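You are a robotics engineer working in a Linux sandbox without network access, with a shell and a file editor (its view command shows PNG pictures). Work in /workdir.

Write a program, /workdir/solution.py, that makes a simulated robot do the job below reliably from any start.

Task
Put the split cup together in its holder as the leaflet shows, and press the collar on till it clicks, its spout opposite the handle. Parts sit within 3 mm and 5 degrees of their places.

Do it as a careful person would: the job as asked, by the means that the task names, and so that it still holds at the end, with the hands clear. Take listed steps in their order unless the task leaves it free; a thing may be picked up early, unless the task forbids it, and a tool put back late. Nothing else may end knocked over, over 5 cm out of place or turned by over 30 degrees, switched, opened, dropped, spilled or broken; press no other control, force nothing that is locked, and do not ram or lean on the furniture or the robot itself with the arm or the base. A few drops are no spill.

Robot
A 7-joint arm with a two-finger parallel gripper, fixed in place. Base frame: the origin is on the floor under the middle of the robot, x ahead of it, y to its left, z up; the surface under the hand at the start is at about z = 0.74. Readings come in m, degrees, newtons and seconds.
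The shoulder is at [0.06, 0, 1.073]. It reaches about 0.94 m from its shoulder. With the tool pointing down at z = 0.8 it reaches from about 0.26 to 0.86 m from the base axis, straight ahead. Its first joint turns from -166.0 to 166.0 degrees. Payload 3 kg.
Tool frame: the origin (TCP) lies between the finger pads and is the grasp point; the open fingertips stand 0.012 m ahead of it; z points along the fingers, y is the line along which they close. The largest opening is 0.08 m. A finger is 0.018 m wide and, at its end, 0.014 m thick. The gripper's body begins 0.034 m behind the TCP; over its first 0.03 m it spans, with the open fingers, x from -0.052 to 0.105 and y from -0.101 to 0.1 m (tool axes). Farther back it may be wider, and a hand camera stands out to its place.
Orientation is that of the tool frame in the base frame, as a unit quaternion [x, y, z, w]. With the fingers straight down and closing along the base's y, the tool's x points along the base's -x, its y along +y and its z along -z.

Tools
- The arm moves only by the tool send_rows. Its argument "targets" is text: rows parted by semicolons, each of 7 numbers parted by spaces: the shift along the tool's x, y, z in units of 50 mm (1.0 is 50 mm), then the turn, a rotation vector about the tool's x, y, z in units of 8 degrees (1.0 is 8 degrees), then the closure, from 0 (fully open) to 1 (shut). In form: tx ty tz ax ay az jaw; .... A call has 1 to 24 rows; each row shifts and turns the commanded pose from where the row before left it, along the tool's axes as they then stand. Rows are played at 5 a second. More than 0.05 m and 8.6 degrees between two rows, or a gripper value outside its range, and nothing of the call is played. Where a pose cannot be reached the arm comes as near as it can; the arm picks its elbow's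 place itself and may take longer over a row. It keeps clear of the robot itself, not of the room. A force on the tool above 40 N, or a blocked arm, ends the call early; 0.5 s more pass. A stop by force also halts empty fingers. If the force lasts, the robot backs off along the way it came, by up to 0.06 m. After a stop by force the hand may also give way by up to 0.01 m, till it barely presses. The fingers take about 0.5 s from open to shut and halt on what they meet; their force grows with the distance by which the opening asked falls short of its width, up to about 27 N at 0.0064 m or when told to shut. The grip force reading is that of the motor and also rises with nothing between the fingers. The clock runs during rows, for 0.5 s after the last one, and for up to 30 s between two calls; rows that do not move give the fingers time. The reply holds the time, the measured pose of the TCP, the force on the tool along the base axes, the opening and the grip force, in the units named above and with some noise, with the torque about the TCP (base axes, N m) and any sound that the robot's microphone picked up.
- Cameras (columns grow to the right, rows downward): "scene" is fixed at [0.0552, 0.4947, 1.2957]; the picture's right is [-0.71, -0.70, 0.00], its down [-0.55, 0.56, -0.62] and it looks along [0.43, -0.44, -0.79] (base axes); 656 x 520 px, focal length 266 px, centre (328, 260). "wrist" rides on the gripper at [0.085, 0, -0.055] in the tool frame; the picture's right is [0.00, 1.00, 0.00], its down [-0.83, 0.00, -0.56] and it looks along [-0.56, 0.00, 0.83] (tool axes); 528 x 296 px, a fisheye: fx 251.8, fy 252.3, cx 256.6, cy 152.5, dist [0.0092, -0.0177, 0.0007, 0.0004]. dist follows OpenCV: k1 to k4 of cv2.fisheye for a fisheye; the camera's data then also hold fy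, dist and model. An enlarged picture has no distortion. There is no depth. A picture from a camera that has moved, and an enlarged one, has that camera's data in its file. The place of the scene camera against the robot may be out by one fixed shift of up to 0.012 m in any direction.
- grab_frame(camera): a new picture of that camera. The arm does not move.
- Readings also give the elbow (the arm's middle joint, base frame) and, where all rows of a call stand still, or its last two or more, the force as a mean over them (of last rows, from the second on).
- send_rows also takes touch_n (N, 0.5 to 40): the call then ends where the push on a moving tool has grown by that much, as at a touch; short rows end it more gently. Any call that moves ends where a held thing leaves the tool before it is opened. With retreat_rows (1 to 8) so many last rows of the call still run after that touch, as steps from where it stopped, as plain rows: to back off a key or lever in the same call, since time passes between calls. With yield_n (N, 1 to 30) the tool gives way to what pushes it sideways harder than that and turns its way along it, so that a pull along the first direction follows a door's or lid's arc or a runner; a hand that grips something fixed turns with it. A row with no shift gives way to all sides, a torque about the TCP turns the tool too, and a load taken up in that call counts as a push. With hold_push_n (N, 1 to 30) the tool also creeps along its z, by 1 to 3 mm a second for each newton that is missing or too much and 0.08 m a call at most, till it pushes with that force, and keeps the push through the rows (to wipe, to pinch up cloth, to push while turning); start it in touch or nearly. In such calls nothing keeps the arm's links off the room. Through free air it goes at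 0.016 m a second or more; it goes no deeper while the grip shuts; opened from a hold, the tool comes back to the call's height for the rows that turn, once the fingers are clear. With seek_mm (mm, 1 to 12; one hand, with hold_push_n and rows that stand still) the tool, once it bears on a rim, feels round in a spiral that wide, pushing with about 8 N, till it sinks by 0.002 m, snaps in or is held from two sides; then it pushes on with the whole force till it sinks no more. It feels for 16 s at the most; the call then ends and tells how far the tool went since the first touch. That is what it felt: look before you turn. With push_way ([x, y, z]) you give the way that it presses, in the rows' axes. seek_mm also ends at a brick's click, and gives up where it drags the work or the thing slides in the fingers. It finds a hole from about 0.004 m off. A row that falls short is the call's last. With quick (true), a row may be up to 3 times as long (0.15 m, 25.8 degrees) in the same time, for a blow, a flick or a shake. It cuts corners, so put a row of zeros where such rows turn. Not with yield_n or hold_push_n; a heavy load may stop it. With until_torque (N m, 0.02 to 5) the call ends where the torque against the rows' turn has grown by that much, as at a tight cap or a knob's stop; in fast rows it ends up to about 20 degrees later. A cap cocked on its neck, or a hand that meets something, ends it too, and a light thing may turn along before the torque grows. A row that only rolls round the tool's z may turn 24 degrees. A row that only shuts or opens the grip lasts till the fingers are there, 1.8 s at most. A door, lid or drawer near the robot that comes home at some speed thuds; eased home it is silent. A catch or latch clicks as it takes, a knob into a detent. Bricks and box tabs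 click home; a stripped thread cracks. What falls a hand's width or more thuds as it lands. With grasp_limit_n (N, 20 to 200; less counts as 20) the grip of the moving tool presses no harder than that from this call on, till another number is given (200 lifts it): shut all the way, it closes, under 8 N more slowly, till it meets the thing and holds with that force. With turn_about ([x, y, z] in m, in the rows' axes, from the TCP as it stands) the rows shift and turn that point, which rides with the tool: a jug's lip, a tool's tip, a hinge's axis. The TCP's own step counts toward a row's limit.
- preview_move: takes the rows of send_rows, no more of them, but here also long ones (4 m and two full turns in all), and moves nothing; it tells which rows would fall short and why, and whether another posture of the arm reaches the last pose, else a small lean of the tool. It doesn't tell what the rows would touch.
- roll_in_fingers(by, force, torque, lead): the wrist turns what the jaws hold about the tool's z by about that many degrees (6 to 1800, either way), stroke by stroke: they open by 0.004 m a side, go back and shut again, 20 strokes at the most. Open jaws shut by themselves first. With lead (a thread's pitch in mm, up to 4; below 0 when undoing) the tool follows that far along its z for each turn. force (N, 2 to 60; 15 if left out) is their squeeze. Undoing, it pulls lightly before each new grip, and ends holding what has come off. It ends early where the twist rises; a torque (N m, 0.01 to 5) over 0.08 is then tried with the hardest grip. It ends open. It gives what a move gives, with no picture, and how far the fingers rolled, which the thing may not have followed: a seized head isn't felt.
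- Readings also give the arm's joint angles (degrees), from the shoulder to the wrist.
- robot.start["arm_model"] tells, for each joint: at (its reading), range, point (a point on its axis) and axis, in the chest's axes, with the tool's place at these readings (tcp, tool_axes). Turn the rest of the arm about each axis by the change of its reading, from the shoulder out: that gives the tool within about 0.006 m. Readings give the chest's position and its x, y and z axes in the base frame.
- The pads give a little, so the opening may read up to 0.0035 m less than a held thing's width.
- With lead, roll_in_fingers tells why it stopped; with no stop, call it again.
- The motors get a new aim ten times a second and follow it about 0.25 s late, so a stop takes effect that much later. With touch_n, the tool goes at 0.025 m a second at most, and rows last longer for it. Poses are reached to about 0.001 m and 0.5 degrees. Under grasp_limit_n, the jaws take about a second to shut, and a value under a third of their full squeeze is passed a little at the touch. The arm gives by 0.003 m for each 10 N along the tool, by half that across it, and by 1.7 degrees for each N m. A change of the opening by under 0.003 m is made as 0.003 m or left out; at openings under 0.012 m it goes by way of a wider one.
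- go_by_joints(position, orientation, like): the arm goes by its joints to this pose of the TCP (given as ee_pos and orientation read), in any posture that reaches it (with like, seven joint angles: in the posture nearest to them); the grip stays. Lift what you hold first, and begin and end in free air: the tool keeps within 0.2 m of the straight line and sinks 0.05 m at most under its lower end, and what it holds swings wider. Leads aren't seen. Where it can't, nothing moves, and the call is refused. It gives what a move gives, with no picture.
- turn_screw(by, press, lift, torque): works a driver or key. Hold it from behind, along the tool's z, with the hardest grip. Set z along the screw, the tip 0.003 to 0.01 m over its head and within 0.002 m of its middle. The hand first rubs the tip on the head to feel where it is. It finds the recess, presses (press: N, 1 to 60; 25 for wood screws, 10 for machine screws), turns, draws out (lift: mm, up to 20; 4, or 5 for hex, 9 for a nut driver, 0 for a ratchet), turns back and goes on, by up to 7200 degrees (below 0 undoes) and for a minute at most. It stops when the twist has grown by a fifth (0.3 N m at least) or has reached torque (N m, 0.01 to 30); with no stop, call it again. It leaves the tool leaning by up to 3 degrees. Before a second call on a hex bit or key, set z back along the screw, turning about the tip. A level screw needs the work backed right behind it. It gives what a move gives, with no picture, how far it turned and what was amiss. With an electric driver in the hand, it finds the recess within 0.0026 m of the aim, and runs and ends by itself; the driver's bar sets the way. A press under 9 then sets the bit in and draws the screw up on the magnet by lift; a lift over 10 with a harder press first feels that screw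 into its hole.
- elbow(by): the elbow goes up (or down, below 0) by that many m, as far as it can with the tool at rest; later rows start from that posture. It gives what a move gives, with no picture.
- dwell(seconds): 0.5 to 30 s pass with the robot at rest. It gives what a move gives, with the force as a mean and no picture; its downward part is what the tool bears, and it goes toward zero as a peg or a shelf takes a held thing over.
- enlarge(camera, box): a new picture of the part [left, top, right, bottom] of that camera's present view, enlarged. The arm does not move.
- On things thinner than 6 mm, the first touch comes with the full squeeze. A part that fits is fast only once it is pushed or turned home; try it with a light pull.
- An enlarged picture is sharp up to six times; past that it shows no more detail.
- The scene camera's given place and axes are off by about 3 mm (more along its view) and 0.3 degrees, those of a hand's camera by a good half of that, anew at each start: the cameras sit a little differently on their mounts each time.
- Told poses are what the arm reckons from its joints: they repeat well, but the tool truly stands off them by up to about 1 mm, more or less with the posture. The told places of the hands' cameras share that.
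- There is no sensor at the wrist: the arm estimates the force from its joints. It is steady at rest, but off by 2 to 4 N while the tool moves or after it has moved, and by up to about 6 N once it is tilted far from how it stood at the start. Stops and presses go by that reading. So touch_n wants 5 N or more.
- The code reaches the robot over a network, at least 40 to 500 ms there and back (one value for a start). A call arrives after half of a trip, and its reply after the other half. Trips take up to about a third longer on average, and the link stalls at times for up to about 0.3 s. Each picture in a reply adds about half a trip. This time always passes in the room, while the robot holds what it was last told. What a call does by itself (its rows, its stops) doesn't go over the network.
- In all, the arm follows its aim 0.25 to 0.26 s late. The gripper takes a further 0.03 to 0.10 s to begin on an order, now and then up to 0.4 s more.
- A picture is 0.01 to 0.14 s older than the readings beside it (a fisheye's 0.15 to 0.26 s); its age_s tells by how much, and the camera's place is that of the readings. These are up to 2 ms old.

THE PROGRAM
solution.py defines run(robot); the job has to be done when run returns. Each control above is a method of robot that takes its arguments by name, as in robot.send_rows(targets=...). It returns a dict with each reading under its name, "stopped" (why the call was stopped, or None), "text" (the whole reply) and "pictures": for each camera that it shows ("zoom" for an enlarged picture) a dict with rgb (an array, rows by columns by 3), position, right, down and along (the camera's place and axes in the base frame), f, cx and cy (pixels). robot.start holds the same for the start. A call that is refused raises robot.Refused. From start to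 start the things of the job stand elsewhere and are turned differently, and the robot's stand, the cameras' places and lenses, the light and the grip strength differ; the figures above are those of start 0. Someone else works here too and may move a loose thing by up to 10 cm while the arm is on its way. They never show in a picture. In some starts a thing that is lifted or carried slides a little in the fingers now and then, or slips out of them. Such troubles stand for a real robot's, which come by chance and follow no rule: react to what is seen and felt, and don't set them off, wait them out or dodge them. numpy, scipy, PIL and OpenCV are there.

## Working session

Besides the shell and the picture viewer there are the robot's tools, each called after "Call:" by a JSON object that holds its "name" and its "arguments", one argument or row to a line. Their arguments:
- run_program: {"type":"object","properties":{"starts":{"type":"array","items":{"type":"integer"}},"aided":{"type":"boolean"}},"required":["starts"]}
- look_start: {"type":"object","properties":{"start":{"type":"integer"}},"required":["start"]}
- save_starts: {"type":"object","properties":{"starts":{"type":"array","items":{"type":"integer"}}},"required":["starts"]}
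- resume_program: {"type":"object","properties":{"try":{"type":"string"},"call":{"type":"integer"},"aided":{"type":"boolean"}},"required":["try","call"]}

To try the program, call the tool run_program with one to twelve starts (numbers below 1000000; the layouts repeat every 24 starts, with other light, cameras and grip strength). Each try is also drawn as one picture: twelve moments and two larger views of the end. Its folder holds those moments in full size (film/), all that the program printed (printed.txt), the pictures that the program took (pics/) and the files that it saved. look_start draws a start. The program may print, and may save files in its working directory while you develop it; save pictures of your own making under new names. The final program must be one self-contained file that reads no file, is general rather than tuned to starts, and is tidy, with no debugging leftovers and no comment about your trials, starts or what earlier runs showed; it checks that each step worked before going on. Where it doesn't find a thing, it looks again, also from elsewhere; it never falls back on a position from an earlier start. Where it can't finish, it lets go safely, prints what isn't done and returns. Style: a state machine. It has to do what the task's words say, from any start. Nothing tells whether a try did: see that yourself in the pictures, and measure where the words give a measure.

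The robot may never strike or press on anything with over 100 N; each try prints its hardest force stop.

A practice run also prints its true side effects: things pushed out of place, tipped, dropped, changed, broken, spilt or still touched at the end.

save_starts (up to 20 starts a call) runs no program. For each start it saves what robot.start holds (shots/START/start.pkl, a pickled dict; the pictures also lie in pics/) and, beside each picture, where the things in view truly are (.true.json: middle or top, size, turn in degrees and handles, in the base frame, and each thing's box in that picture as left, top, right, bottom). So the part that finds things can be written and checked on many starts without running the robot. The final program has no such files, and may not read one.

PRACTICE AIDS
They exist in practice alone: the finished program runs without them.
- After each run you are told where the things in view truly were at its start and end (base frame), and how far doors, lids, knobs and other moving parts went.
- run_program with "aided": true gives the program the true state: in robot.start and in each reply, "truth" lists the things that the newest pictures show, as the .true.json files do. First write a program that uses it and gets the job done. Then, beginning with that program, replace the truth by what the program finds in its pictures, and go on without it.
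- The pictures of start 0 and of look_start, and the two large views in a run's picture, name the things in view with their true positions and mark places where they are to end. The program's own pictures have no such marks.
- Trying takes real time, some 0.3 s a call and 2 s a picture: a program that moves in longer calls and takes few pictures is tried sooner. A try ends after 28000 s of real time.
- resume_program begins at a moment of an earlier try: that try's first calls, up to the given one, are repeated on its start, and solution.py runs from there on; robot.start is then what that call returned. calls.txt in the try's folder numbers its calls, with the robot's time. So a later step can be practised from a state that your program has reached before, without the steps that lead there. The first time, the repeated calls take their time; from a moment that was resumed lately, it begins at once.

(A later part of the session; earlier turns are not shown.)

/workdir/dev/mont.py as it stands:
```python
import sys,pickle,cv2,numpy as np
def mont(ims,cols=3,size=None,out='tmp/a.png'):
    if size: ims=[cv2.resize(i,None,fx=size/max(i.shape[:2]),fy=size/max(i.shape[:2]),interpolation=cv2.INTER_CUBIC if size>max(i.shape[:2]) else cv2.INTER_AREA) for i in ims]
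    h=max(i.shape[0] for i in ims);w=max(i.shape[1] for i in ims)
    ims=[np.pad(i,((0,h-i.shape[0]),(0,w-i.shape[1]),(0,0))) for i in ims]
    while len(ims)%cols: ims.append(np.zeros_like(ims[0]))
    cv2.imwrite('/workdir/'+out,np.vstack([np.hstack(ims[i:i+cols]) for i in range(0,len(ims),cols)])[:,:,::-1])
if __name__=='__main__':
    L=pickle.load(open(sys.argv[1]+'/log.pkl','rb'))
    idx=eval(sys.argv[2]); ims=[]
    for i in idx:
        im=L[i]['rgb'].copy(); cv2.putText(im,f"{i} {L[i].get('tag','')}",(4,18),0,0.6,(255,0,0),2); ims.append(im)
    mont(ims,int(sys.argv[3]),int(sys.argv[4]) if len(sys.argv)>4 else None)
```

```bash
cd /workdir && cat src/a_geometry.py src/b_view.py src/c_find.py
```

```text
"""Put the split cup together: five dividers, the handle, and the collar pressed on till it clicks.

Parts are found by fitting their outlines to pictures of the wrist camera. A state machine (Job)
takes each part through finding, grasping, checking the hold, fitting and checking the result.
Lengths are in metres and angles in degrees; part drawings are written in millimetres.
"""
import itertools
from dataclasses import dataclass

import cv2
import numpy as np
from scipy.ndimage import map_coordinates
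from scipy.spatial.transform import Rotation

MM = 0.001
UP = np.array([0.0, 0.0, 1.0])


# ---------------------------------------------------------------- poses (4 x 4 matrices)

def pose(position=(0, 0, 0), rotation=np.eye(3)):
    matrix = np.eye(4)
    matrix[:3, :3], matrix[:3, 3] = rotation, position
    return matrix


def turn(x=0.0, y=0.0, z=0.0):
    """The rotation matrix of a rotation vector."""
    return Rotation.from_rotvec([x, y, z], degrees=True).as_matrix()


def rotation_vector(rotation):
    return Rotation.from_matrix(rotation).as_rotvec(degrees=True)


def inverse(frame):
    return np.linalg.inv(frame)


def place(frame, points):
    """Points given in a frame, in the frame's parent."""
    return np.asarray(points) @ frame[:3, :3].T + frame[:3, 3]


def shifted(frame, by):
    return pose(frame[:3, 3] + by, frame[:3, :3])


def turned_about(frame, rotation, pivot):
    return pose(pivot + rotation @ (frame[:3, 3] - pivot), rotation @ frame[:3, :3])


def heading(yaw):
    return np.array([np.cos(np.radians(yaw)), np.sin(np.radians(yaw)), 0.0])


def bearing(vector):
    return float(np.degrees(np.arctan2(vector[1], vector[0])))


def wrap(angle, middle=0.0, period=360.0):
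    return (angle - middle + period / 2) % period - period / 2 + middle


def length(vector):
    return float(np.linalg.norm(vector))


def angle_between(a, b):
    return float(np.degrees(np.arctan2(length(np.cross(a, b)), np.dot(a, b))))


# ---------------------------------------------------------------- shapes (lists of convex solids)

def box(xs, ys, zs, bevel=0.0):
    """The corners of a box, its edges cut back by a bevel."""
    corners = np.array(list(itertools.product(xs, ys, zs)), float)
    if bevel:
        inward = np.sign(corners.mean(0) - corners) * bevel
        corners = np.vstack([corners + inward * keep for keep in 1 - np.eye(3)])
    return corners * MM


def ring(radii, zs, first=0.0, last=360.0, step=7.5):
    """A ring, or an arc of one, as a row of wedges."""
    angles = np.radians(np.linspace(first, last, round((last - first) / step) + 1))
    return [np.array([(r * np.cos(a), r * np.sin(a), z) for a in pair for r in radii for z in zs]) * MM
            for pair in zip(angles, angles[1:])]


def both_sides(solid):
    return [solid, solid * (1, -1, 1)]


def prism(outline, zs):
    return np.array([(x, y, z) for x, y in outline for z in zs]) * MM


def divider_shape(size):
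    """A plate whose two lower corners are cut off."""
    half = size / 2
    return [np.vstack([box((-half, half), (-1.5, 1.5), (3, 58)), box((3 - half, half - 3), (-1.5, 1.5), (0,))])]


# A part's frame lies in the middle of its foot; x runs the way that the cup's x does when it is fitted.
HANDLE_SHAPE = [box((-23, -19.5), (-8, 8), (0, 32), 0.45), box((-20.5, -10.5), (-3.9, 3.9), (2, 32), 0.4),
                box((-12, 22.5), (-6.8, 6.8), (21.3, 32), 1.15), box((13, 22.5), (-6.8, 6.8), (0.3, 30), 1.15)]
COLLAR_SHAPE = (ring((53.75, 56.75), (0, 23.7), -157.5, 157.5) + ring((53.75, 56.75), (0, 11.5), 157.5, 202.5)
                + ring((46, 55), (7.9, 11.5)) + [box((55, 64), (-11.4, 11.4), (0, 11.5), 0.5)]
                + both_sides(prism([(-50.3, 21.2), (-51.7, 23.6), (-71, 8.2), (-72.4, 10.6)], (8, 23.7)))
                + [prism([(-50.3, 21.2), (-50.3, -21.2), (-71.9, 9), (-71.9, -9)], (9, 11.5))])

# The cup's frame lies in the middle of its rim, x toward the handle's slot.
CUP_BODY = [np.vstack(ring((53,), (-50, 0)))]
CUP_RIM = [np.vstack(pair) for pair in zip(ring((50, 52.2), (0,), step=5), ring((53.15,), (-1,), step=5))]
SLOT_BLOCK = [box((52, 61), (-11.5, 11.5), (-44.5, -8.5))]
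SLOT_FACES = (both_sides(box((53.5, 61), (8.55, 11.5), (-8.5,))) + both_sides(box((58.25, 61), (4.55, 8.55), (-8.5,)))
              + both_sides(box((61,), (4.55, 11.5), (-44.5, -8.5))) + [box((61,), (-11.5, 11.5), (-44.5, -41.5))])


def finger_shape(opening):
    """Both fingers, in the tool's frame."""
    gap = opening / 2 / MM
    link = np.array([(x, gap + y, z) for x in (-10, 10) for y, z in ((8, -8), (15, -8), (17, -34), (32, -34))])
    return both_sides(box((-9, 9), (gap, gap + 14), (-9, 10))) + both_sides(link * MM)


# ---------------------------------------------------------------- pictures

# Colours as (hue, its tolerance, least saturation, most saturation), with the white put right.
PURPLE, RED = (275, 45, 0.22, 2), (12, 12, 0.60, 2)
YELLOW, TEAL = (50, 14, 0.58, 2), (172, 28, 0.18, 2)
BROWN, GREY = (24, 6, 0.35, 0.65), (0, 360, -1, 0.16)


class View:
    """A picture and its camera, with the colour cast (white) taken out."""

    def __init__(self, picture, white, origin=None):
        self.rgb = cv2.GaussianBlur((picture["rgb"] / white).astype(np.float32), (0, 0), 0.7)
        self.hsv = cv2.cvtColor(self.rgb / 255, cv2.COLOR_RGB2HSV)
        self.size = self.rgb.shape[:2]
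        self.hidden = np.zeros(self.size, bool)
        self.origin = np.asarray(picture["position"] if origin is None else origin, float)
        self.axes = np.array([picture["right"], picture["down"], picture["along"]], float)
        self.focal = np.array([picture["f"], picture.get("fy", picture["f"])], float)
        self.centre = np.array([picture["cx"], picture["cy"]], float) - 0.5
        self.fisheye = picture["dist"] if picture.get("model") == "fisheye" else None
        self.maps = {}

    def likeness(self, colour):
        """How much each pixel has this colour, from 0 to 1."""
        if colour not in self.maps:
            hue, tolerance, least, most = colour
            h, s, v = np.moveaxis(self.hsv, -1, 0)
            margins = [(tolerance - abs(wrap(h - hue))) / 4, (s - least) / 0.08, (most - s) / 0.08, (v - 0.07) / 0.04]
            self.maps[colour] = np.clip(np.min(margins, 0) + 0.5, 0, 1)
        return self.maps[colour]

    def radius(self, angle):
        """How far from the centre, in focal lengths, a ray at this angle to the axis falls."""
        if self.fisheye is None:
            return np.tan(np.minimum(angle, 1.5))
        return angle * np.polyval([*self.fisheye[::-1], 1.0], angle ** 2)

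    def project(self, points):
        local = (np.asarray(points) - self.origin) @ self.axes.T
        aside = np.linalg.norm(local[..., :2], axis=-1, keepdims=True) + 1e-12
        angle = np.minimum(np.arctan2(aside, local[..., 2:]), 1.6)
        return self.centre + self.focal * self.radius(angle) * local[..., :2] / aside

    def on_level(self, pixel, z):
        """The point at height z that a pixel shows, or None if it looks past that level."""
        aside = (np.asarray(pixel, float) - self.centre) / self.focal + 1e-9
        angles = np.linspace(0, 1.45, 600)
        angle = np.interp(length(aside), self.radius(angles), angles)
        ray = np.r_[np.sin(angle) * aside / length(aside), np.cos(angle)] @ self.axes
        return self.origin + ray * (z - self.origin[2]) / ray[2] if ray[2] < -0.2 else None

    def scale(self, point):
        """Pixels to the metre at a point."""
        return self.focal[0] / length(point - self.origin)

    def shows(self, pixels):
        within = ((pixels >= 2) & (pixels <= np.array(self.size[::-1]) - 3)).all(-1)
        return within & (sample(self.hidden.view(np.uint8), pixels) < 0.5)

    def draw(self, solids, frame):
        """The mask that solids cover, and the hull of each as (corner numbers, pixels)."""
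        mask, hulls = np.zeros(self.size, np.uint8), []
        pixels = self.project(place(frame, np.vstack(solids))).astype(np.float32)
        for corners in np.split(pixels, np.cumsum([len(solid) for solid in solids])[:-1]):
            order = cv2.convexHull(corners, returnPoints=False)[:, 0]
            cv2.fillConvexPoly(mask, np.rint(corners[order] * 16).astype(np.int32), 1, shift=4)
            hulls.append((order, corners[order]))
        return mask, hulls

    def hide(self, solids, frame):
        """Leaves what these solids cover out of all measuring."""
        self.hidden |= grown(self.draw(solids, frame)[0], 4) > 0

    def outline(self, solids, frame):
        """Points on the visible outline of solids, in their own frame, and its outward normals."""
        mask, hulls = self.draw(solids, frame)
        ends = np.vstack([np.stack([solid[order], solid[np.roll(order, -1)]], 1)
                          for solid, (order, _) in zip(solids, hulls)])
        runs = np.vstack([np.roll(corners, -1, 0) - corners for _, corners in hulls])
        spans = np.linalg.norm(runs, axis=1) + 1e-9
        counts = np.clip(np.rint(spans / 3), 0, 60).astype(int)
        edge = np.repeat(np.arange(len(counts)), counts)
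        share = (np.arange(len(edge)) - np.repeat(np.cumsum(counts) - counts, counts) + 0.5) / counts[edge]
        points = ends[edge, 0] + share[:, None] * (ends[edge, 1] - ends[edge, 0])
        normals = (runs[:, ::-1] * (1, -1) / spans[:, None])[edge]
        pixels = self.project(place(frame, points))
        keep = self.shows(pixels) & (sample(mask, pixels + 2.2 * normals) < 0.3)
        return points[keep], normals[keep]

    def edges(self, pixels, normals, colour, reach):
        """Where along each normal the thing ends, and how clearly. With no colour: where it gets darker."""
        steps = np.arange(-reach - 3, reach + 4)
        line = pixels[:, None] + steps[:, None] * normals[:, None]
        rgb = sample(self.rgb, line)
        slope = np.linalg.norm(rgb[:, 2:] - rgb[:, :-2], axis=-1)
        if colour is None:
            level = np.log(rgb.sum(-1) + 30)
            drop = (level[:, 2:-4] - level[:, 4:-2]) * 6
        else:
            level = sample(self.likeness(colour), line)
            drop = np.maximum(level[:, :-6], level[:, 1:-5]) - np.minimum(level[:, 5:-1], level[:, 6:])
        peak = (slope[:, 2:-2] >= slope[:, 1:-3]) & (slope[:, 2:-2] >= slope[:, 3:-1])
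        clear = np.clip(drop, 0, 1) * peak * slope[:, 2:-2] / (slope[:, 2:-2] + 12) * self.shows(line[:, 3:-3])
        best = np.argmax(clear * np.exp(-0.5 * (steps[3:-3] / reach) ** 2), 1)
        rows = np.arange(len(best))
        before, at, after = (slope[rows, best + k] for k in (1, 2, 3))
        between = np.clip((after - before) / (2 * np.maximum(2 * at - before - after, 1e-6)), -0.5, 0.5)
        return steps[3:-3][best] + between, clear[rows, best]


def sample(image, pixels):
    """Values of a picture at pixels given as (..., 2), between the pixels' centres too."""
    if image.ndim == 3:
        return np.stack([sample(image[..., channel], pixels) for channel in range(3)], -1)
    return map_coordinates(image, [pixels[..., 1], pixels[..., 0]], np.float32, order=1, mode="nearest")


def grown(mask, by):
    return cv2.dilate(mask, cv2.getStructuringElement(cv2.MORPH_ELLIPSE, (2 * by + 1, 2 * by + 1)))


def white_of(picture):
    """The colour cast of a picture, from its bright and nearly grey pixels."""
    rgb = cv2.blur(picture["rgb"].astype(np.float32), (5, 5)).reshape(-1, 3)
    rgb = rgb[(rgb.min(1) > 80) & (rgb.max(1) < 250)]
    white = np.ones(3)
    for limit in (0.26, 0.18, 0.12):
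        even = rgb / white
        pale = rgb[even.min(1) > (1 - limit) * even.max(1)]
        if len(pale) > 200:
            white = np.median(pale / pale.mean(1, keepdims=True), 0)
    return white


# ---------------------------------------------------------------- fitting shapes to pictures

def moved(frame, change):
    """A frame shifted (mm) and turned along and about its own axes."""
    return frame @ pose(change[:3] * MM, turn(*change[3:]))


def fit(views, solids, colour, guess, spread, reach=4.0):
    """Moves a guessed pose till the solids' outline lies on edges of the pictures.

    The spread tells how far the guess may be off along (mm) and about its own axes, the reach how
    far (mm) to look for edges at first. Gives the pose and the share of the outline that was found.
    """
    change, spread, support = np.zeros(6), np.asarray(spread, float), 0.0
    for stage in (1, 1, 0.6, 0.35, 0.2, 0):
        frame, marks = moved(guess, change), []
        for view in views:
            points, normals = view.outline(solids, frame)
            pixels = view.project(place(frame, points))
            span = int(np.clip(reach * MM * stage * view.scale(frame[:3, 3]), 3, 40))
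            offsets, clear = view.edges(pixels, normals, colour, span)
            # A long straight edge counts for little more than a short one.
            shares = 1 / ((normals @ normals.T > 0.97).sum(1) + 8)
            marks.append((view, points, normals, (pixels * normals).sum(1) + offsets, clear, shares, 0 * shares + span))
        targets, clear, shares, spans = (np.concatenate([mark[k] for mark in marks]) for k in (3, 4, 5, 6))
        if len(targets) < 12:
            return guess, 0.0

        def misses(trial):
            return targets - np.concatenate([(view.project(place(moved(guess, trial), points)) * normals).sum(1)
                                             for view, points, normals, *_ in marks])

        miss = misses(change)
        slopes = np.stack([(miss - misses(change + 0.05 * axis)) / 0.05 for axis in np.eye(6)], 1)
        step = np.zeros(6)
        for softness in (1, 0.6, 0.35, 0.35):
            weights = 25 * shares * clear / (1 + ((miss - slopes @ step) / (softness * spans)) ** 2) ** 2
            weighted = slopes.T * weights
            step = np.linalg.solve(weighted @ slopes + np.diag(spread ** -2), weighted @ miss - change / spread ** 2)
        change += step
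        support = float(np.average((clear > 0.15) & (abs(miss - slopes @ step) < 1.5), weights=shares))
    return moved(guess, change), support


def stencil(view, solids, frame):
    """Weights that add up to 1 over the solids and to -1 over a band around them."""
    mask = view.draw(solids, frame)[0]
    band = grown(mask, int(np.clip(3 * MM * view.scale(frame[:3, 3]), 2, 12))) - mask
    mask, band = mask * ~view.hidden, band * ~view.hidden
    return (mask / max(mask.sum(), 1) - band / max(band.sum(), 1)).astype(np.float32)


def agreement(view, solids, colour, frame):
    """1 where the colour fills the solids' outline and no more, 0 where it has nothing to do with it."""
    return float((stencil(view, solids, frame) * view.likeness(colour)).sum())


# ---------------------------------------------------------------- finding the cup

TABLE_Z = 0.74
RIM_Z = TABLE_Z + 0.068
HOLDER_Z = TABLE_Z + 0.018


def spot_cup(view):
    """The middle of a grey disc of the cup's size in a brown holder, or None."""
    cell = 0.004
    xs, ys = np.meshgrid(np.arange(-0.9, 1.0, cell), np.arange(-0.95, 0.95, cell))
    radii = np.hypot(*np.meshgrid(*[np.arange(-18, 19) * cell] * 2))
    disc, band = radii < 0.050, (radii > 0.057) & (radii < 0.067)

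    def mean_over(area, colour, z):
        pixels = view.project(np.dstack([xs, ys, np.full_like(xs, z)]))
        level = sample(view.likeness(colour), pixels) * view.shows(pixels)
        return cv2.filter2D(level, -1, area / area.sum())

    rim = mean_over(disc, GREY, RIM_Z) - mean_over(band, GREY, RIM_Z)
    score = rim * np.minimum(mean_over(band, BROWN, HOLDER_Z) / 0.3, 1)
    best = np.unravel_index(np.argmax(score), score.shape)
    return np.array([xs[best], ys[best], RIM_Z]) if score[best] > 0.3 else None


def fit_rim(view, cup, reach=4.0, rise=1.0):
    """The cup's pose with its place measured anew, and how much of the rim bears that out."""
    return fit([view], CUP_RIM, None, cup, (reach, reach, rise, 0.1, 0.1, 0.01), reach)


def spot_slot(views, middle):
    """The cup's yaw, roughly: the side on which something grey stands out from its body."""
    clear = [(view, grown(view.draw(CUP_BODY, pose(middle))[0], 3) == 0) for view in views]

    def greyness(yaw):
        masks = [(view, free & (view.draw(SLOT_BLOCK, pose(middle, turn(z=yaw)))[0] > 0)) for view, free in clear]
        return sum((view.likeness(GREY)[mask] - 0.6).sum() for view, mask in masks)

    return max(range(0, 360, 3), key=greyness)


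def fit_slot(view, cup, doubt):
    """The cup's pose with its yaw measured on the handle's slot, and how much of the slot bears that out."""
    trials = [fit([view], SLOT_FACES, None, cup @ pose(rotation=turn(z=yaw)), (0.1, 0.05, 0.1, 0.01, 0.01, 2), 1.0)
              for yaw in np.arange(-doubt, doubt + 0.1, 1.0)]
    turned, support = max(trials, key=lambda trial: trial[1])
    return pose(cup[:3, 3], turn(z=bearing(turned[:3, 0]))), support


# ---------------------------------------------------------------- finding loose parts

@dataclass
class Rest:
    """A way for a part to stand: what shows of it, how it is turned, and the height it stands on."""
    name: str
    shape: list
    rotation: np.ndarray
    level: float
    period: int = 360

    def at(self, spot, yaw):
        """The part's pose when the middle of what shows of it lies over a spot."""
        rotation = turn(z=yaw) @ self.rotation
        corners = np.vstack(self.shape) @ rotation.T
        middle = rotation @ middle_of(self.shape)
        return pose([spot[0] - middle[0], spot[1] - middle[1], self.level - corners[:, 2].min()], rotation)

    def spread(self):
        """How far (mm, degrees) a rough pose may be off along and about the part's axes."""
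        upright = abs(self.rotation[2])
        return np.r_[5 - 4.4 * upright, 0.3 + 7.7 * upright]


@dataclass
class Sighting:
    rest: Rest
    pose: np.ndarray
    score: float

    @property
    def middle(self):
        return place(self.pose, middle_of(self.rest.shape))


def middle_of(solids):
    corners = np.vstack(solids)
    return (corners.min(0) + corners.max(0)) / 2


def patches(view, colour, least_area):
    """The middles (pixels) of the patches of a colour that aren't printed on white paper."""
    count, labels, stats, middles = cv2.connectedComponentsWithStats(np.uint8(view.likeness(colour) > 0.5))
    for label in range(1, count):
        spot = view.on_level(middles[label], TABLE_Z + 0.02)
        if spot is None or stats[label, cv2.CC_STAT_AREA] < least_area * view.scale(spot) ** 2:
            continue
        mask = np.uint8(labels == label)
        around = (grown(mask, 6) > grown(mask, 3)) & ~view.hidden
        if around.any() and view.likeness(GREY)[around].mean() < 0.6:
            yield middles[label]


def match(view, colour, rest, pixel):
    """Poses near a pixel in which a part fits the colour there, the best first."""
    height = place(rest.at((0, 0), 0), middle_of(rest.shape))[2]
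    spot = view.on_level(pixel, height)
    if spot is None:
        return []
    slack = int(0.035 * view.scale(spot))
    level = np.pad(view.likeness(colour), slack)
    found = []
    for yaw in range(0, rest.period, 10):
        weights = stencil(view, rest.shape, rest.at(spot, yaw))
        left, top, wide, high = cv2.boundingRect(np.uint8(weights != 0))
        if not wide:
            continue
        scores = cv2.matchTemplate(level[top:top + high + 2 * slack, left:left + wide + 2 * slack],
                                   weights[top:top + high, left:left + wide], cv2.TM_CCORR)
        _, score, _, where = cv2.minMaxLoc(scores)
        there = view.on_level(pixel + np.array(where) - slack, height)
        if there is not None:
            found.append(Sighting(rest, rest.at(there, yaw), score))
    return sorted(found, key=lambda sighting: -sighting.score)


def refined(view, colour, sighting):
    """A sighting fitted to a picture, scored by its colour and its outline alike."""
    rest = sighting.rest
    frame, support = fit([view], rest.shape, colour, sighting.pose, rest.spread())
    return Sighting(rest, frame, (support + agreement(view, rest.shape, colour, frame)) / 2)
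```

```bash
cd /workdir && cat dev/e7.py dev/data.py dev/logs.py
```

```text
import numpy as np, cv2, pickle
from scipy.spatial.transform import Rotation as Rot
Z=np.array([0,0,1.]); SH=np.array([0.06,0,1.073]); R0=np.diag([-1.,1,-1])
def ax(yaw):
    a=np.radians(yaw); return np.array([np.cos(a),np.sin(a),0]),np.array([-np.sin(a),np.cos(a),0])
def wrap(a,c=0,per=360): return (a-c+per/2)%per-per/2+c
def azim(p): return np.degrees(np.arctan2(p[1],p[0]-0.06))
def rad(p): return np.hypot(p[1],p[0]-0.06)
def Rz(a): return Rot.from_euler('z',a,degrees=True).as_matrix()
def pose(p,R):
    T=np.eye(4); T[:3,:3]=R; T[:3,3]=p; return T
def down(p,yaw): return pose(p,Rz(yaw)@R0)
def shift(T,d):
    T=T.copy(); T[:3,3]+=d; return T
def project(c,P):
    d=np.asarray(P,float)-c['position']
    x=d@c['right'];y=d@c['down'];z=d@c['along']
    r=np.hypot(x,y)+1e-12; th=np.arctan2(r,z); k=c['dist']; t2=th*th
    td=th*(1+t2*(k[0]+t2*(k[1]+t2*(k[2]+t2*k[3]))))
    return np.stack([c['cx']+c['f']*td*x/r,c['cy']+c['fy']*td*y/r],-1)
def slack(T):
    z=T[:3,2]; w=T[:3,3]-0.2104*z-SH; h=w@z
    return 0.7193-np.hypot(h,np.linalg.norm(w-h*z)-0.088)
def leaned(T,pivot=None,m=0.005):
    pivot=T[:3,3] if pivot is None else pivot
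    _,t=ax(azim(T[:3,3]))
    for a in np.arange(0,40,0.25):
        L=Rot.from_rotvec(-t*np.radians(a)).as_matrix(); U=pose(pivot+L@(T[:3,3]-pivot),L@T[:3,:3])
        if slack(U)>=m: break
    return U
def split(T):
    z=-T[:3,2]; v=np.cross(Z,z); n=np.linalg.norm(v); tilt=v/max(n,1e-12)*np.arctan2(n,z[2])
    R=Rot.from_rotvec(-tilt).as_matrix()@T[:3,:3]
    return wrap(np.degrees(np.arctan2(-R[1,0],-R[0,0])),azim(T[:3,3])+45),tilt
class Lost(Exception): pass
class Arm:
    def __init__(s,robot):
        s.r=robot; s.jaw=0.0; s.take(robot.start); s.log=[]; s.aim=s.T.copy(); s.n=0
        s.cams={k:dict(v) for k,v in robot.start['pictures'].items()}
    def take(s,rep):
        s.rep=rep; s.p=np.array(rep['ee_pos']); s.R=Rot.from_quat(rep['orientation']).as_matrix(); s.T=pose(s.p,s.R)
        if 'heard' in rep: print('HEARD',rep['heard'],rep['time'])
    def play(s,poses,**k):
        for i in range(0,len(poses),24):
            rows=[];A=s.aim
            for B in poses[i:i+24]:
                D=np.linalg.inv(A)@B; rows.append(list(D[:3,3]/0.05)+list(Rot.from_matrix(D[:3,:3]).as_rotvec(degrees=True)/8)+[s.jaw]); A=B
            s.take(s.r.send_rows(targets='; '.join(' '.join('%.5f'%v for v in r) for r in rows),**k)); s.n+=1
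            if s.rep['stopped']:
                if 'as much as was asked' not in s.rep['stopped']: print('STOP',s.rep['time'],s.rep['stopped']); s.aim=s.T.copy()
                else: s.aim=pose(s.p,A[:3,:3])
                return True
            s.aim=A
        return False
    def go(s,T,step=0.03,width=None,still=1,free=True,**k):
        if width is not None: s.jaw=1-width/0.08
        T=leaned(T); (y0,t0),(y1,t1)=split(s.aim),split(T); p0,p1=s.aim[:3,3],T[:3,3]
        n=max(1,int(np.ceil(np.linalg.norm(p1-p0)/step)),int(np.ceil((abs(y1-y0)+np.degrees(np.linalg.norm(t1-t0)))/7)))
        poses=[pose(p0+(p1-p0)*t,Rot.from_rotvec(t0+(t1-t0)*t).as_matrix()@Rz(y0+(y1-y0)*t)@R0) for t in np.arange(1,n+1)/n]
        st=s.play(poses+[poses[-1]]*still,**k)
        if st and 'as much as was asked' not in s.rep['stopped']: raise Lost()
        if not st and free and np.linalg.norm(s.p-p1)>0.0015:
            if np.linalg.norm(s.p-p1)>0.003: print('OFF',np.round(p1,3),np.round((s.p-p1)*1000,1),s.rep['joint angles'],s.rep['contact_force'])
            else: s.aim[:3,3]=s.p
        j=s.rep['joint angles']
        return st
    def settle(s,T,pivot):
        loc=np.linalg.inv(T)@np.r_[pivot,1]; s.go(T); out=[]
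        for i in range(3):
            e=pivot-(s.T@loc)[:3]; out.append(np.round(e[:2]*1000,2).tolist())
            if np.hypot(*e[:2])<0.0002 or i==2: break
            s.aim[:3,3]=T[:3,3]-e; s.go(T,free=False)
        print('    settle',out,'rot',np.round(Rot.from_matrix(s.R@T[:3,:3].T).as_rotvec(degrees=True),2))
    def up(s,z,**k): return s.go(shift(s.aim,(z-s.aim[2,3])*Z),**k)
    def grip(s,width):
        s.jaw=1-width/0.08; s.play([s.aim]*2); return s.rep['width']
    def note(s,r,cam,tag):
        s.n+=1
        s.log.append(dict(n=s.n,cam=cam,tag=tag,p=s.p.copy(),R=s.R.copy(),width=s.rep['width'],truth=r.get('truth'),time=s.rep['time'])); return r.get('truth')
    def grab(s,tag,cam='wrist'): return s.note(s.r.grab_frame(camera=cam),cam,tag)
    def zoom(s,tag,pts):
        c=dict(s.cams['wrist']); st=s.r.start; p0=np.array(st['ee_pos']); R0=Rot.from_quat(st['orientation']).as_matrix()
        uv=project(c,p0+(np.array(pts)-s.p)@s.R@R0.T)
        lo=np.clip(uv.min(0),0,[500,270]); hi=np.clip(uv.max(0),lo+20,[528,296])
        return s.note(s.r.enlarge(camera='wrist',box=[int(lo[0]),int(lo[1]),int(hi[0]),int(hi[1])]),'zoom',tag)
def cyl(c,r,z0,z1):
    a=np.linspace(0,2*np.pi,16); return [[c[0]+r*np.cos(t),c[1]+r*np.sin(t),z] for t in a for z in (z0,z1)]
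def find(T,name,near=None):
    L=[t for t in T if name in t['name']]
    if near is not None: L.sort(key=lambda t:np.linalg.norm(np.array(t['centre'])-near))
    return L
def inhand(a,T,name,tag,ref=None):
    L=find(T,name,a.p)
    if not L: print('   ',tag,name,'not in truth'); return ref
    t=L[0]; v=a.R.T@(np.array(t['centre'])-a.p)
    if ref is not None and np.linalg.norm(v-ref)>0.002: print('SLID',tag,name,np.round((v-ref)*1000,1),'tilt',t['tilt'],'h',round(1000*(t['foot_top_z'][1]-t['foot_top_z'][0])),'w',a.rep['width'],'t',a.rep['time'])
    return v
def okyaw(yaw,p): return -97<wrap(yaw-azim(p),45)<178
def lost(a,name):
    a.r.dwell(seconds=1); a.n+=1
    T=a.grab('lost')+a.grab('lost','scene'); print('LOST',name,'at',a.p,'w',a.rep['width'],[(t['centre'],t['yaw'],t['tilt'],t['foot_top_z']) for t in find(T,name,a.p)[:1]])
    a.grip(0.012); a.up(0.93); a.grab('lost'); a.grip(0.03)
def run(robot):
    a=Arm(robot)
    try: job(a)
    finally: pickle.dump(a.log,open('log.pkl','wb'))
def job(a):
    T=a.r.start['truth']
    g=np.mean([t['centre'] for t in find(T,'collar')+find(T,'divider')+find(T,'handle')],0)
    for i in range(2):
        e,_=ax(azim(g)); p=g-0.14*e; p[2]=1.02
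        a.go(down(p,azim(g)),width=0.08); T=a.grab('survey')
        if find(T,'cup body'): g=np.array(find(T,'cup body')[0]['centre'])
    T=T+a.grab('scene','scene')+a.r.start['truth']
    cup=find(T,'cup body')[0]; cy=cup['yaw']; ex,ey=ax(cy); c=np.array(cup['centre'])-0.0045*ex; c[2]=0.808
    seen={}
    for t in T: seen.setdefault((t['name'],tuple(t['centre'])),t)
    T=list(seen.values())
    print('LAYOUT',[(t['name'],t['centre'][:2],t['yaw'],float(round(rad(t['centre']),3))) for t in T if any(k in t['name'] for k in('cup','long','collar','handle','block'))])
    for d in (0,90,180):
        e,_=ax(cy+d); a.go(down(c+0.085*Z-0.02*ax(azim(c))[0],cy+d)); a.zoom('cup',cyl(c,0.075,0.76,0.81))
    divs=find(T,'long div')+find(T,'medium div')+find(T,'short div')
    for d,off in zip(divs,(0,0.017,-0.017,0.034,-0.034)):
      try:
        name=d['name']
        for k in range(3):
            p=np.array(d['centre']); p[2]=0.804-0.010
            yaw=wrap(d['yaw'],azim(p)+65,180)
            a.go(down(p+0.085*Z,yaw),width=0.016); T2=a.zoom('hover '+name,cyl(p,0.065,0.746,0.804))
            d2=find(T2,name,np.array(d['centre']))
            if not d2 or np.linalg.norm(np.array(d2[0]['centre'])-d['centre'])<0.003: break
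            print('MOVED',name,d['centre'],d['yaw'],d2[0]['centre'],d2[0]['yaw']); d=d2[0]
        G=leaned(down(p,yaw)); a.go(shift(G,0.028*Z)); a.go(G,step=0.01,touch_n=10); a.grip(0)
        box=lambda:[a.p+a.R@np.array(v) for v in [(0.056,0.01,0.05),(0.056,-0.01,0.05),(-0.055,0.03,-0.012),(-0.055,-0.03,-0.012),(0.056,0.015,-0.012),(0.056,-0.015,-0.012)]]
        v=inhand(a,a.zoom('grip '+name,box()),name,'grip')
        a.go(shift(G,0.025*Z),step=0.01,still=0); a.up(0.885); v=inhand(a,a.zoom('lift '+name,box()),name,'lift',v)
        q=c+off*ey
        a.go(leaned(down(q+0.075*Z,cy+180),q+0.025*Z)); v=inhand(a,a.zoom('above '+name,box()),name,'above',v); a.zoom('abovecup '+name,cyl(c,0.065,0.76,0.81))
        Q=down(q,cy+180); Q=shift(Q,-Q[:3,:3]@(v*[1,0,1]+[0,0,0.029])); Q=leaned(Q,q-0.003*Z)
        a.settle(shift(Q,0.003*Z),q+0.003*Z)
        if a.go(shift(Q,Q[:3,2]*0.028),step=0.004,touch_n=10): print('JAM',name,round((Q[2,3]-a.p[2])*1000,1),np.degrees(np.linalg.norm(split(Q)[1])))
        a.grip(0.016); a.up(0.885); t=find(a.zoom('done '+name,cyl(c,0.065,0.76,0.81)),name,q); print('    done',t and (t[0]['centre'],t[0]['tilt']))
      except Lost: lost(a,name)
    for name in ('handle','collar'):
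      try:
        d=find(T,name)[0]
        for kk in range(2):
          for k in range(3):
            p=np.array(d['centre']); e,_=ax(azim(p)); v=p-0.05*e; v[2]=0.92
            a.up(0.92,still=0); a.go(down(v,azim(p)),width=0.08); T2=a.grab('look '+name); a.zoom('look '+name,cyl(p,0.085 if name=='collar' else 0.04,0.74,0.77))
            d2=find(T2,name)
            if not d2 or np.linalg.norm(np.array(d2[0]['centre'])-d['centre'])<0.003: break
            print('MOVED',name,d['centre'],d['yaw'],d2[0]['centre'],d2[0]['yaw']); d=d2[0]
          hx,hy=ax(d['yaw']); best=[]
          if name=='handle':
            for f in (0,180):
                g=p-0.002*hx; g[2]=0.770; e,_=ax(d['yaw']+f)
                best.append((okyaw(d['yaw']+f,g)+min(0.1,np.linalg.norm((g-0.085*e-c)[:2]))+f/1e4,f,np.array([0.0545+0.0227-0.002,0]),g))
          else:
            k0=p+0.0042*hx
            for an in range(-140,141,10):
                for f in (an+90,an-90):
                    g=k0+0.055*ax(d['yaw']+an)[0]; g[2]=0.7655; e,e2=ax(d['yaw']+f); q=c+0.055*ax(cy+an)[0]
                    clear=min(np.linalg.norm((g+w-c-u*ex)[:2])-r for w in (-0.085*e,0.08*e2,-0.08*e2,0*e) for u,r in ((0,0.075),(0.08,0.04)))
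                    best.append((okyaw(d['yaw']+f,g)+okyaw(cy+f,q)+10*min(0.02,clear)-10*max(0,rad(g)-0.77)-10*max(0,rad(q)-0.77)-0.3*rad(g),f,0.055*ax(an)[0][:2],g))
          _,f,o,g=max(best,key=lambda b:b[0])
          if name=='handle':
            e,e2=ax(d['yaw']+f)
            if min(np.linalg.norm((g+w-c)[:2]) for w in (-0.085*e,0.08*e2,-0.08*e2,0*e))<0.09: g[2]=0.7765
          print('  grasp',name,f,np.round(o,3),np.round(g,3))
          G=leaned(down(g,d['yaw']+f))
          a.go(shift(G,(0.92-g[2])*Z),width=0.04 if name=='handle' else 0.018); a.up(0.83)
          T2=a.zoom('hover '+name,cyl(p,0.085 if name=='collar' else 0.04,0.74,0.77))+a.grab('hover '+name); d2=find(T2,name)
          if d2 and np.linalg.norm(np.array(d2[0]['centre'])-d['centre'])>0.003: print('MOVED late',name,d['centre'],d['yaw'],d2[0]['centre'],d2[0]['yaw']); d=d2[0]
          else: break
        a.go(G,step=0.01,touch_n=10); a.grip(0); rel=a.R.T@(p-a.p)
        box=lambda: cyl(a.p+a.R@rel,0.07 if name=='collar' else 0.035,a.p[2]-0.03,a.p[2]+0.002)
        v0=inhand(a,a.zoom('grip '+name,box()),name,'grip',rel)
        a.go(shift(G,0.03*Z),step=0.01,still=0); a.up(0.88); v=inhand(a,a.zoom('lift '+name,box()),name,'lift',v0)
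        q=c+o[0]*ex+o[1]*ey; q[2]=(0.797 if name=='handle' else 0.808)+g[2]-0.74
        a.go(down([q[0],q[1],0.88],cy+f)); a.zoom('highcup '+name,cyl(c,0.065,0.76,0.81)); v=inhand(a,a.zoom('above '+name,box()),name,'above',v)
        Q=down(q,cy+f)
        if np.linalg.norm(v-v0)>0.002: Q=shift(Q,-Q[:3,:3]@(v-v0))
        piv=c+0.056*ex-0.011*Z if name=='handle' else c
        Q=leaned(Q,piv)
        a.settle(shift(Q,0.004*Z),piv+0.004*Z)
        a.go(shift(Q,0.04*Q[:3,2]),step=0.004,touch_n=8); print('    sank',round((Q[2,3]-a.p[2])*1000,1),a.rep['contact_force'])
        a.grip(0.035 if name=='handle' else 0.016); a.up(0.88); t=find(a.zoom('done '+name,cyl(c,0.1,0.76,0.82)),name); print('    done',t and (t[0]['centre'],t[0]['tilt']))
      except Lost: lost(a,name)
    y=azim(c)
    a.go(down(c+0.075*Z,y),width=0.066); a.zoom('set collar',cyl(c,0.085,0.78,0.825)); P=leaned(down(c+0.017*Z,y),c+0.005*Z); a.go(shift(P,0.018*Z))
    a.go(shift(P,-0.015*Z),step=0.003,touch_n=6); z0=a.p[2]
    for dz in (0.008,0.003,0.002,0.002,0.002):
        try: a.go(shift(a.aim,-dz*Z),step=0.002,free=False)
        except Lost: break
        if 'heard' in a.rep: break
    print('  press',round((z0-a.p[2])*1000,1),a.rep['contact_force'])
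    a.up(0.89); a.zoom('end',cyl(c,0.1,0.78,0.825))
_run=run
def run(robot):
    import io,contextlib
    b=io.StringIO()
    try:
        with contextlib.redirect_stdout(b): _run(robot)
    finally: open('out.txt','w').write(b.getvalue())
import sys,glob,numpy as np,cv2
sys.path.insert(0,'/workdir/dev')
from logs import load,pic
from mont import mont
ns={}
def lib(*names):
    import types
    m=types.ModuleType('sol'); sys.modules['sol']=m
    exec(compile(''.join(open(f).read() for f in sorted(glob.glob('/workdir/src/*.py')) if not names or f.split('/')[-1][0] in names),'sol','exec'),m.__dict__); return m
RUNS=sorted(glob.glob('/workdir/runs/011_start[23]')+glob.glob('/workdir/runs/012_*')+glob.glob('/workdir/runs/014_*')+glob.glob('/workdir/runs/015_*'),key=lambda r:int(r.split('start')[-1]))
def tpose(S,t):
    n=t['name']; R=S.turn(z=t['yaw']); c=np.array(t['centre'],float)
    if 'cup body' in n: c=c-0.0045*R[:,0]; c[2]=0.808
    elif 'collar' in n: c=c+0.0042*R[:,0]; c[2]-=0.012
    elif 'handle' in n: c[2]-=0.016
    elif 'divider' in n: c[2]-=0.029
    return S.pose(c,R)
def tfind(e,name,near=None):
    L=[t for t in e['truth'] or [] if name in t['name']]
    if near is not None: L.sort(key=lambda t:np.linalg.norm(np.array(t['centre'])-near))
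    return L
import pickle
def getview(S,run,e,cal=True):
    off,W=pickle.load(open('/workdir/tmp/cal.pkl','rb'))[run]
    v=S.View(pic(run,e),W,e['p']+e['R']@(off+[.085,0,-.055])); v.hide(S.finger_shape(e['width']),S.pose(e['p'],e['R'])); return v
def overlay(S,v,shape,F,colour,k=2,crop=True,text=''):
    im=cv2.resize(np.clip(v.rgb,0,255).astype(np.uint8),None,fx=k,fy=k,interpolation=cv2.INTER_CUBIC)
    p,n=v.outline(shape,F); uv=v.project(S.place(F,p))
    if len(p)==0: return im
    o,c=v.edges(uv,n,colour,4)
    for u,oo,cc in zip(uv,o,c):
        cv2.circle(im,tuple(int(x*16) for x in (u+.5)*k-.5),20,(0,255,0) if cc>.15 and abs(oo)<.75 else (255,255,0) if cc>.15 and abs(oo)<1.5 else (255,0,0),-1,cv2.LINE_AA,4)
    if crop:
        lo=np.maximum(uv.min(0)-20,0).astype(int)*k; hi=(uv.max(0)+20).astype(int)*k; im=im[lo[1]:hi[1],lo[0]:hi[0]].copy()
    cv2.putText(im,text,(4,20),0,.7,(255,0,0),2)
    return im
def rel(S,A,B):
    D=np.linalg.inv(A)@B; return np.r_[D[:3,3]*1000,S.rotation_vector(D[:3,:3])]
np.set_printoptions(precision=2,suppress=True,linewidth=200)
import sys,pickle,json,glob,cv2,numpy as np
sys.path.insert(0,'/workdir/dev')
from mont import mont
def pic(run,e):
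    f=f"{run}/pics/{e['n']:03d}_{e['cam']}"
    c=json.load(open(f+'.json'))
    for k in ('position','right','down','along','dist'):
        if k in c: c[k]=np.array(c[k])
    c['rgb']=cv2.imread(f+'.png')[:,:,::-1].copy()
    return c
def load(run):
    L=pickle.load(open(run+'/log.pkl','rb'))
    files=sorted(glob.glob(run+'/pics/*.png'),key=lambda f:int(f.split('/')[-1].split('_')[0]))
    files=[f for f in files if not f.split('/')[-1].startswith('000')]
    if len(files)==len(L):
        for e,f in zip(L,files): e['n']=int(f.split('/')[-1].split('_')[0])
    else: print('count mismatch',run,len(files),len(L))
    return L
if __name__=='__main__':
    ims=[]
    for spec in sys.argv[3:]:
        run,tags=spec.split(':'); L=load(run)
        for tag in tags.split(','):
            k=0
            if '#' in tag: tag,k=tag.split('#'); k=int(k)
            e=[e for e in L if e['tag'].startswith(tag)][k]
            im=pic(run,e)['rgb']; cv2.putText(im,f"{run[-7:]} {e['tag']}",(4,18),0,0.6,(255,0,0),2); ims.append(im)
    mont(ims,int(sys.argv[1]),int(sys.argv[2]))
```

View /workdir/start0/pics/000_scene.png

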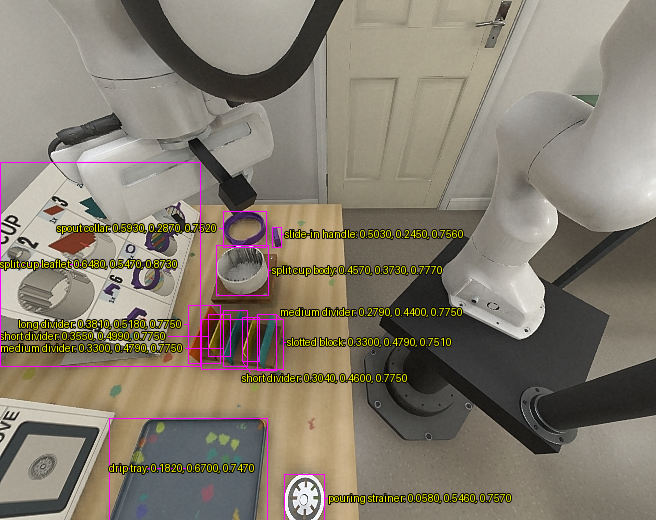

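```bash
cd /workdir && cat tmp/t1.py tmp/t5.py tmp/t7.py tmp/t9.py; ls runs; grep -h LAYOUT runs/01[1-5]*/out.txt | cut -c1-420 | head -6
```

```text
import sys; sys.path.insert(0,'dev')
from data import *
import time,pickle,json
S=lib(); np.set_printoptions(precision=2,suppress=True,linewidth=200)
def start(run): return pic(run,dict(n=0,cam='wrist'))
CAL={};E=[]
for run in RUNS:
    L=load(run); W=S.white_of([pic(run,e) for e in L if e['tag']=='survey'][-1]); W0=S.white_of(start(run))
    es=[e for e in L if e['tag']=='cup']; F=tpose(S,tfind(es[0],'cup body')[0]); A=[];b=[];sup=[];zs=[]
    t0=time.time()
    for e in es:
        v=S.View(pic(run,e),W,e['p']+e['R']@[.085,0,-.055]); v.hide(S.finger_shape(e['width']),S.pose(e['p'],e['R']))
        G,s=S.fit([v],S.CUP_RIM,None,F,(5,5,3,.1,.1,.01),reach=5); sup.append(s)
        A.append(np.c_[np.eye(3)[:,:2],-e['R']]); b.append(G[:3,3]-[0,0,.808]); zs.append(G[2,3]-.808)
    A=np.vstack(A);b=np.concatenate(b); x=np.linalg.lstsq(A,b,rcond=None)[0]
    CAL[run]=(x[2:],W)
    E.append(np.r_[(x[:2]-F[:2,3])*1e3,np.abs(A@x-b).max()*1e3,x[2:]*1e3])
pickle.dump(CAL,open('tmp/cal.pkl','wb')); print(np.mean(E,0),np.std(E,0))
import sys; sys.path.insert(0,'dev')
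from data import *
import time
S=lib(); ims=[]; T=S.TABLE_Z; I=np.eye(3)
def drests(L): return [S.Rest('upright',[S.box((-L/2,L/2),(-1.5,1.5),(16,58))],I,T+.022,180),S.Rest('flat',S.divider_shape(L),S.turn(x=90),T,180)]
P={'long':(S.RED,drests(99),1.5e-4),'medium':(S.TEAL,drests(92),1.5e-4),'short':(S.YELLOW,drests(69),1.2e-4),
 'handle':(S.PURPLE,[S.Rest('upright',S.HANDLE_SHAPE,I,T),S.Rest('left',S.HANDLE_SHAPE,S.turn(x=90),T),S.Rest('right',S.HANDLE_SHAPE,S.turn(x=-90),T),S.Rest('over',S.HANDLE_SHAPE,S.turn(x=180),T)],3e-4),
 'collar':(S.PURPLE,[S.Rest('upright',S.COLLAR_SHAPE,I,T),S.Rest('over',S.COLLAR_SHAPE,S.turn(x=180),T)],1e-3)}
def show(name,e,sg):
    t=tfind(e,name,sg.middle); 
    if not t: return '?'
    F=tpose(S,t[0]); r=rel(S,F,sg.pose); return '%s %.2f d%.0f y%.0f'%(sg.rest.name[:2],sg.score,np.hypot(*(sg.pose[:2,3]-F[:2,3]))*1000,S.wrap(S.bearing(sg.pose[:3,0])-t[0]['yaw'],0,sg.rest.period))
if __name__=='__main__':
  for run in RUNS[::2]:
    L=load(run); e=[e for e in L if e['tag']=='survey'][-1]; v=getview(S,run,e); out=[]; t0=time.time()
    for name,(col,rests,area) in P.items():
        o=[]
        for px in S.patches(v,col,area):
            m=S.match(v,col,rests[0],px)
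            if m: o.append(show(name,e,m[0])[3:])
        out.append(name[:2]+': '+', '.join(o))
    print(run[-2:],round(time.time()-t0,1),' | '.join(out))
  for run in RUNS[::2]:
    L=load(run); out=[]; t0=time.time()
    for name in ('handle','collar'):
        col,rests,area=P[name]; e=[e for e in L if e['tag']=='look '+name and e['cam']=='zoom'][-1]; v=getview(S,run,e)
        px=min(S.patches(v,col,area),key=lambda p:np.linalg.norm(p-264))
        ms=[S.refined(v,col,m) for r in rests for m in S.match(v,col,r,px)[:3]]; ms.sort(key=lambda m:-m.score)
        other=[m for m in ms if S.length(rel(S,m.pose,ms[0].pose)[3:])>10]
        out+=[show(name,e,ms[0]),'('+show(name,e,other[0])+')']
    print(run[-2:],round(time.time()-t0,1),*out)
import sys; sys.path.insert(0,'dev'); sys.path.insert(0,'tmp')
from data import *
from t5 import S,P,show
import time,collections
ims=[]; st=collections.defaultdict(list)
for run in RUNS:
    L=load(run); out=[]; t0=time.time()
    for i,e in enumerate(L):
        if not e['tag'].startswith('hover') or 'div' not in e['tag'] or not L[i+1]['tag'].startswith('grip'): continue
        name=e['tag'].split()[1]; col,rests,area=P[name]; v=getview(S,run,e); t=tfind(e,name,e['p'])[0]; F=tpose(S,t)
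        if F[:3,0]@e['R'][:,0]<0: F=F@S.pose(rotation=S.turn(z=180))
        sh=S.divider_shape({'long':99,'medium':92,'short':69}[name])
        G0,s0=S.fit([v],sh,col,F,(3,3,.05,1,.1,3),3); st[name+' hover'].append(rel(S,F,G0))
        g=L[i+1]; v=getview(S,run,g); T=S.pose(g['p'],g['R']); G1,s1=S.fit([v],sh,col,G0,(2,2,.05,2,.1,2),3)
        st[name+' grip-hover'].append(rel(S,G0,G1)); H0=S.inverse(T)@G1; st[name+' grip-truth'].append(rel(S,F,G1))
        s='%.1f %.1f'%(s0,s1)
        for g in L[i+2:i+4]:
            if g['tag']=='lost': break
            v=getview(S,run,g); T=S.pose(g['p'],g['R'])
            tr=[S.fit([v],sh,col,T@S.shifted(H0,[0,0,d/1000]),(.05,1,5,1,.05,1),2.5) for d in(0,6,12,18)]
            G,s_=max(tr,key=lambda x:x[1]); r=rel(S,T@H0,G)
            s+='[%.1f %.1f]'%(s_,r[2]); 
            if r[2]>-3: st[name+' '+g['tag'][:4]].append(r)
        out.append(s)
for k,a in st.items(): print(k,np.median(a,0),np.std(a,0))
import sys; sys.path.insert(0,'dev'); sys.path.insert(0,'tmp')
from data import *
from t5 import S,P,show
for run in RUNS:
    L=load(run); out=[]
    for name,sh,sp in(('handle',S.HANDLE_SHAPE,(1.5,1,5,1,2,1.5)),('collar',S.COLLAR_SHAPE,(2,2,5,3,3,2))):
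        es=[e for e in L if e['tag'] in('grip '+name,'lift '+name,'above '+name)]; e=[e for e in L if e['tag']=='hover '+name and e['cam']=='zoom']
        if not e or not es: continue
        e=e[-1]; t=tfind(e,name)
        if not t: continue
        G0,s0=S.fit([getview(S,run,e)],sh,S.PURPLE,tpose(S,t[0]),(3,3,.3,.1,.1,3)); H0=S.inverse(S.pose(es[0]['p'],es[0]['R']))@G0
        s='%s f%d %.2f '%(name[0],H0[0,0]>0,s0)
        for g in es[1:]:
            v=getview(S,run,g); T=S.pose(g['p'],g['R'])
            tr=[S.fit([v],sh,S.PURPLE,T@S.shifted(H0,[0,0,d/1000]),sp,3) for d in(0,6,12)]
            G,s_=max(tr,key=lambda x:x[1]); r=rel(S,T@H0,G); s+='[%.2f|%4.1f %4.1f %4.1f %4.1f %4.1f %4.1f]'%(s_,*r)
        out.append(s)
    print(run[-2:],*out)
002_start1
004_start2
005_start0
006_start0
007_start0
008_start0
009_start0
010_start0
011_start1
011_start2
011_start3
012_start1
012_start4
012_start5
012_start6
012_start7
012_start8
013_start2
014_start10
014_start11
014_start12
014_start13
014_start14
014_start15
014_start16
014_start9
015_start17
015_start18
015_start19
015_start20
015_start21
015_start22
015_start23
LAYOUT [('long divider', [0.023, 0.805], -9.0, 0.806), ('slide-in handle', [0.329, 0.603], 172.0, 0.66), ('spout collar', [0.383, 0.771], -176.0, 0.836), ('split cup body', [0.209, 0.787], 0.0, 0.801), ('slotted block', [0.013, 0.742], -9.0, 0.743), ('split cup leaflet', [0.215, 1.03], 15.0, 1.042)]
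LAYOUT [('long divider', [0.024, 0.79], 1.0, 0.791), ('slide-in handle', [0.106, 0.517], -70.0, 0.519), ('spout collar', [0.226, 0.536], -2.0, 0.561), ('split cup body', [0.209, 0.687], 0.0, 0.703), ('slotted block', [0.025, 0.726], 1.0, 0.727), ('split cup leaflet', [0.19, 0.955], 9.0, 0.964)]
LAYOUT [('long divider', [0.004, 0.556], 0.0, 0.559), ('slide-in handle', [0.198, 0.479], 177.0, 0.498), ('spout collar', [0.36, 0.595], 44.0, 0.666), ('split cup body', [0.159, 0.587], 0.0, 0.595), ('slotted block', [0.003, 0.492], 0.0, 0.495)]
LAYOUT [('long divider', [0.519, 0.569], -38.0, 0.731), ('slide-in handle', [0.738, 0.199], -117.0, 0.707), ('spout collar', [0.801, 0.318], -158.0, 0.806), ('split cup body', [0.669, 0.444], -45.0, 0.754), ('slotted block', [0.479, 0.519], -38.0, 0.667)]
LAYOUT [('long divider', [0.498, 0.468], -80.0, 0.641), ('slide-in handle', [0.419, 0.151], -106.0, 0.389), ('spout collar', [0.586, 0.122], 61.0, 0.54), ('split cup body', [0.528, 0.302], -45.0, 0.557), ('slotted block', [0.435, 0.457], -80.0, 0.591)]
LAYOUT [('long divider', [-0.007, 0.835], -4.0, 0.838), ('slide-in handle', [0.35, 0.597], -129.0, 0.664), ('spout collar', [0.34, 0.723], -3.0, 0.775), ('split cup body', [0.159, 0.737], 0.0, 0.744), ('slotted block', [-0.012, 0.771], -4.0, 0.774), ('split cup leaflet', [0.13, 1.007], 1.0, 1.009)]
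```

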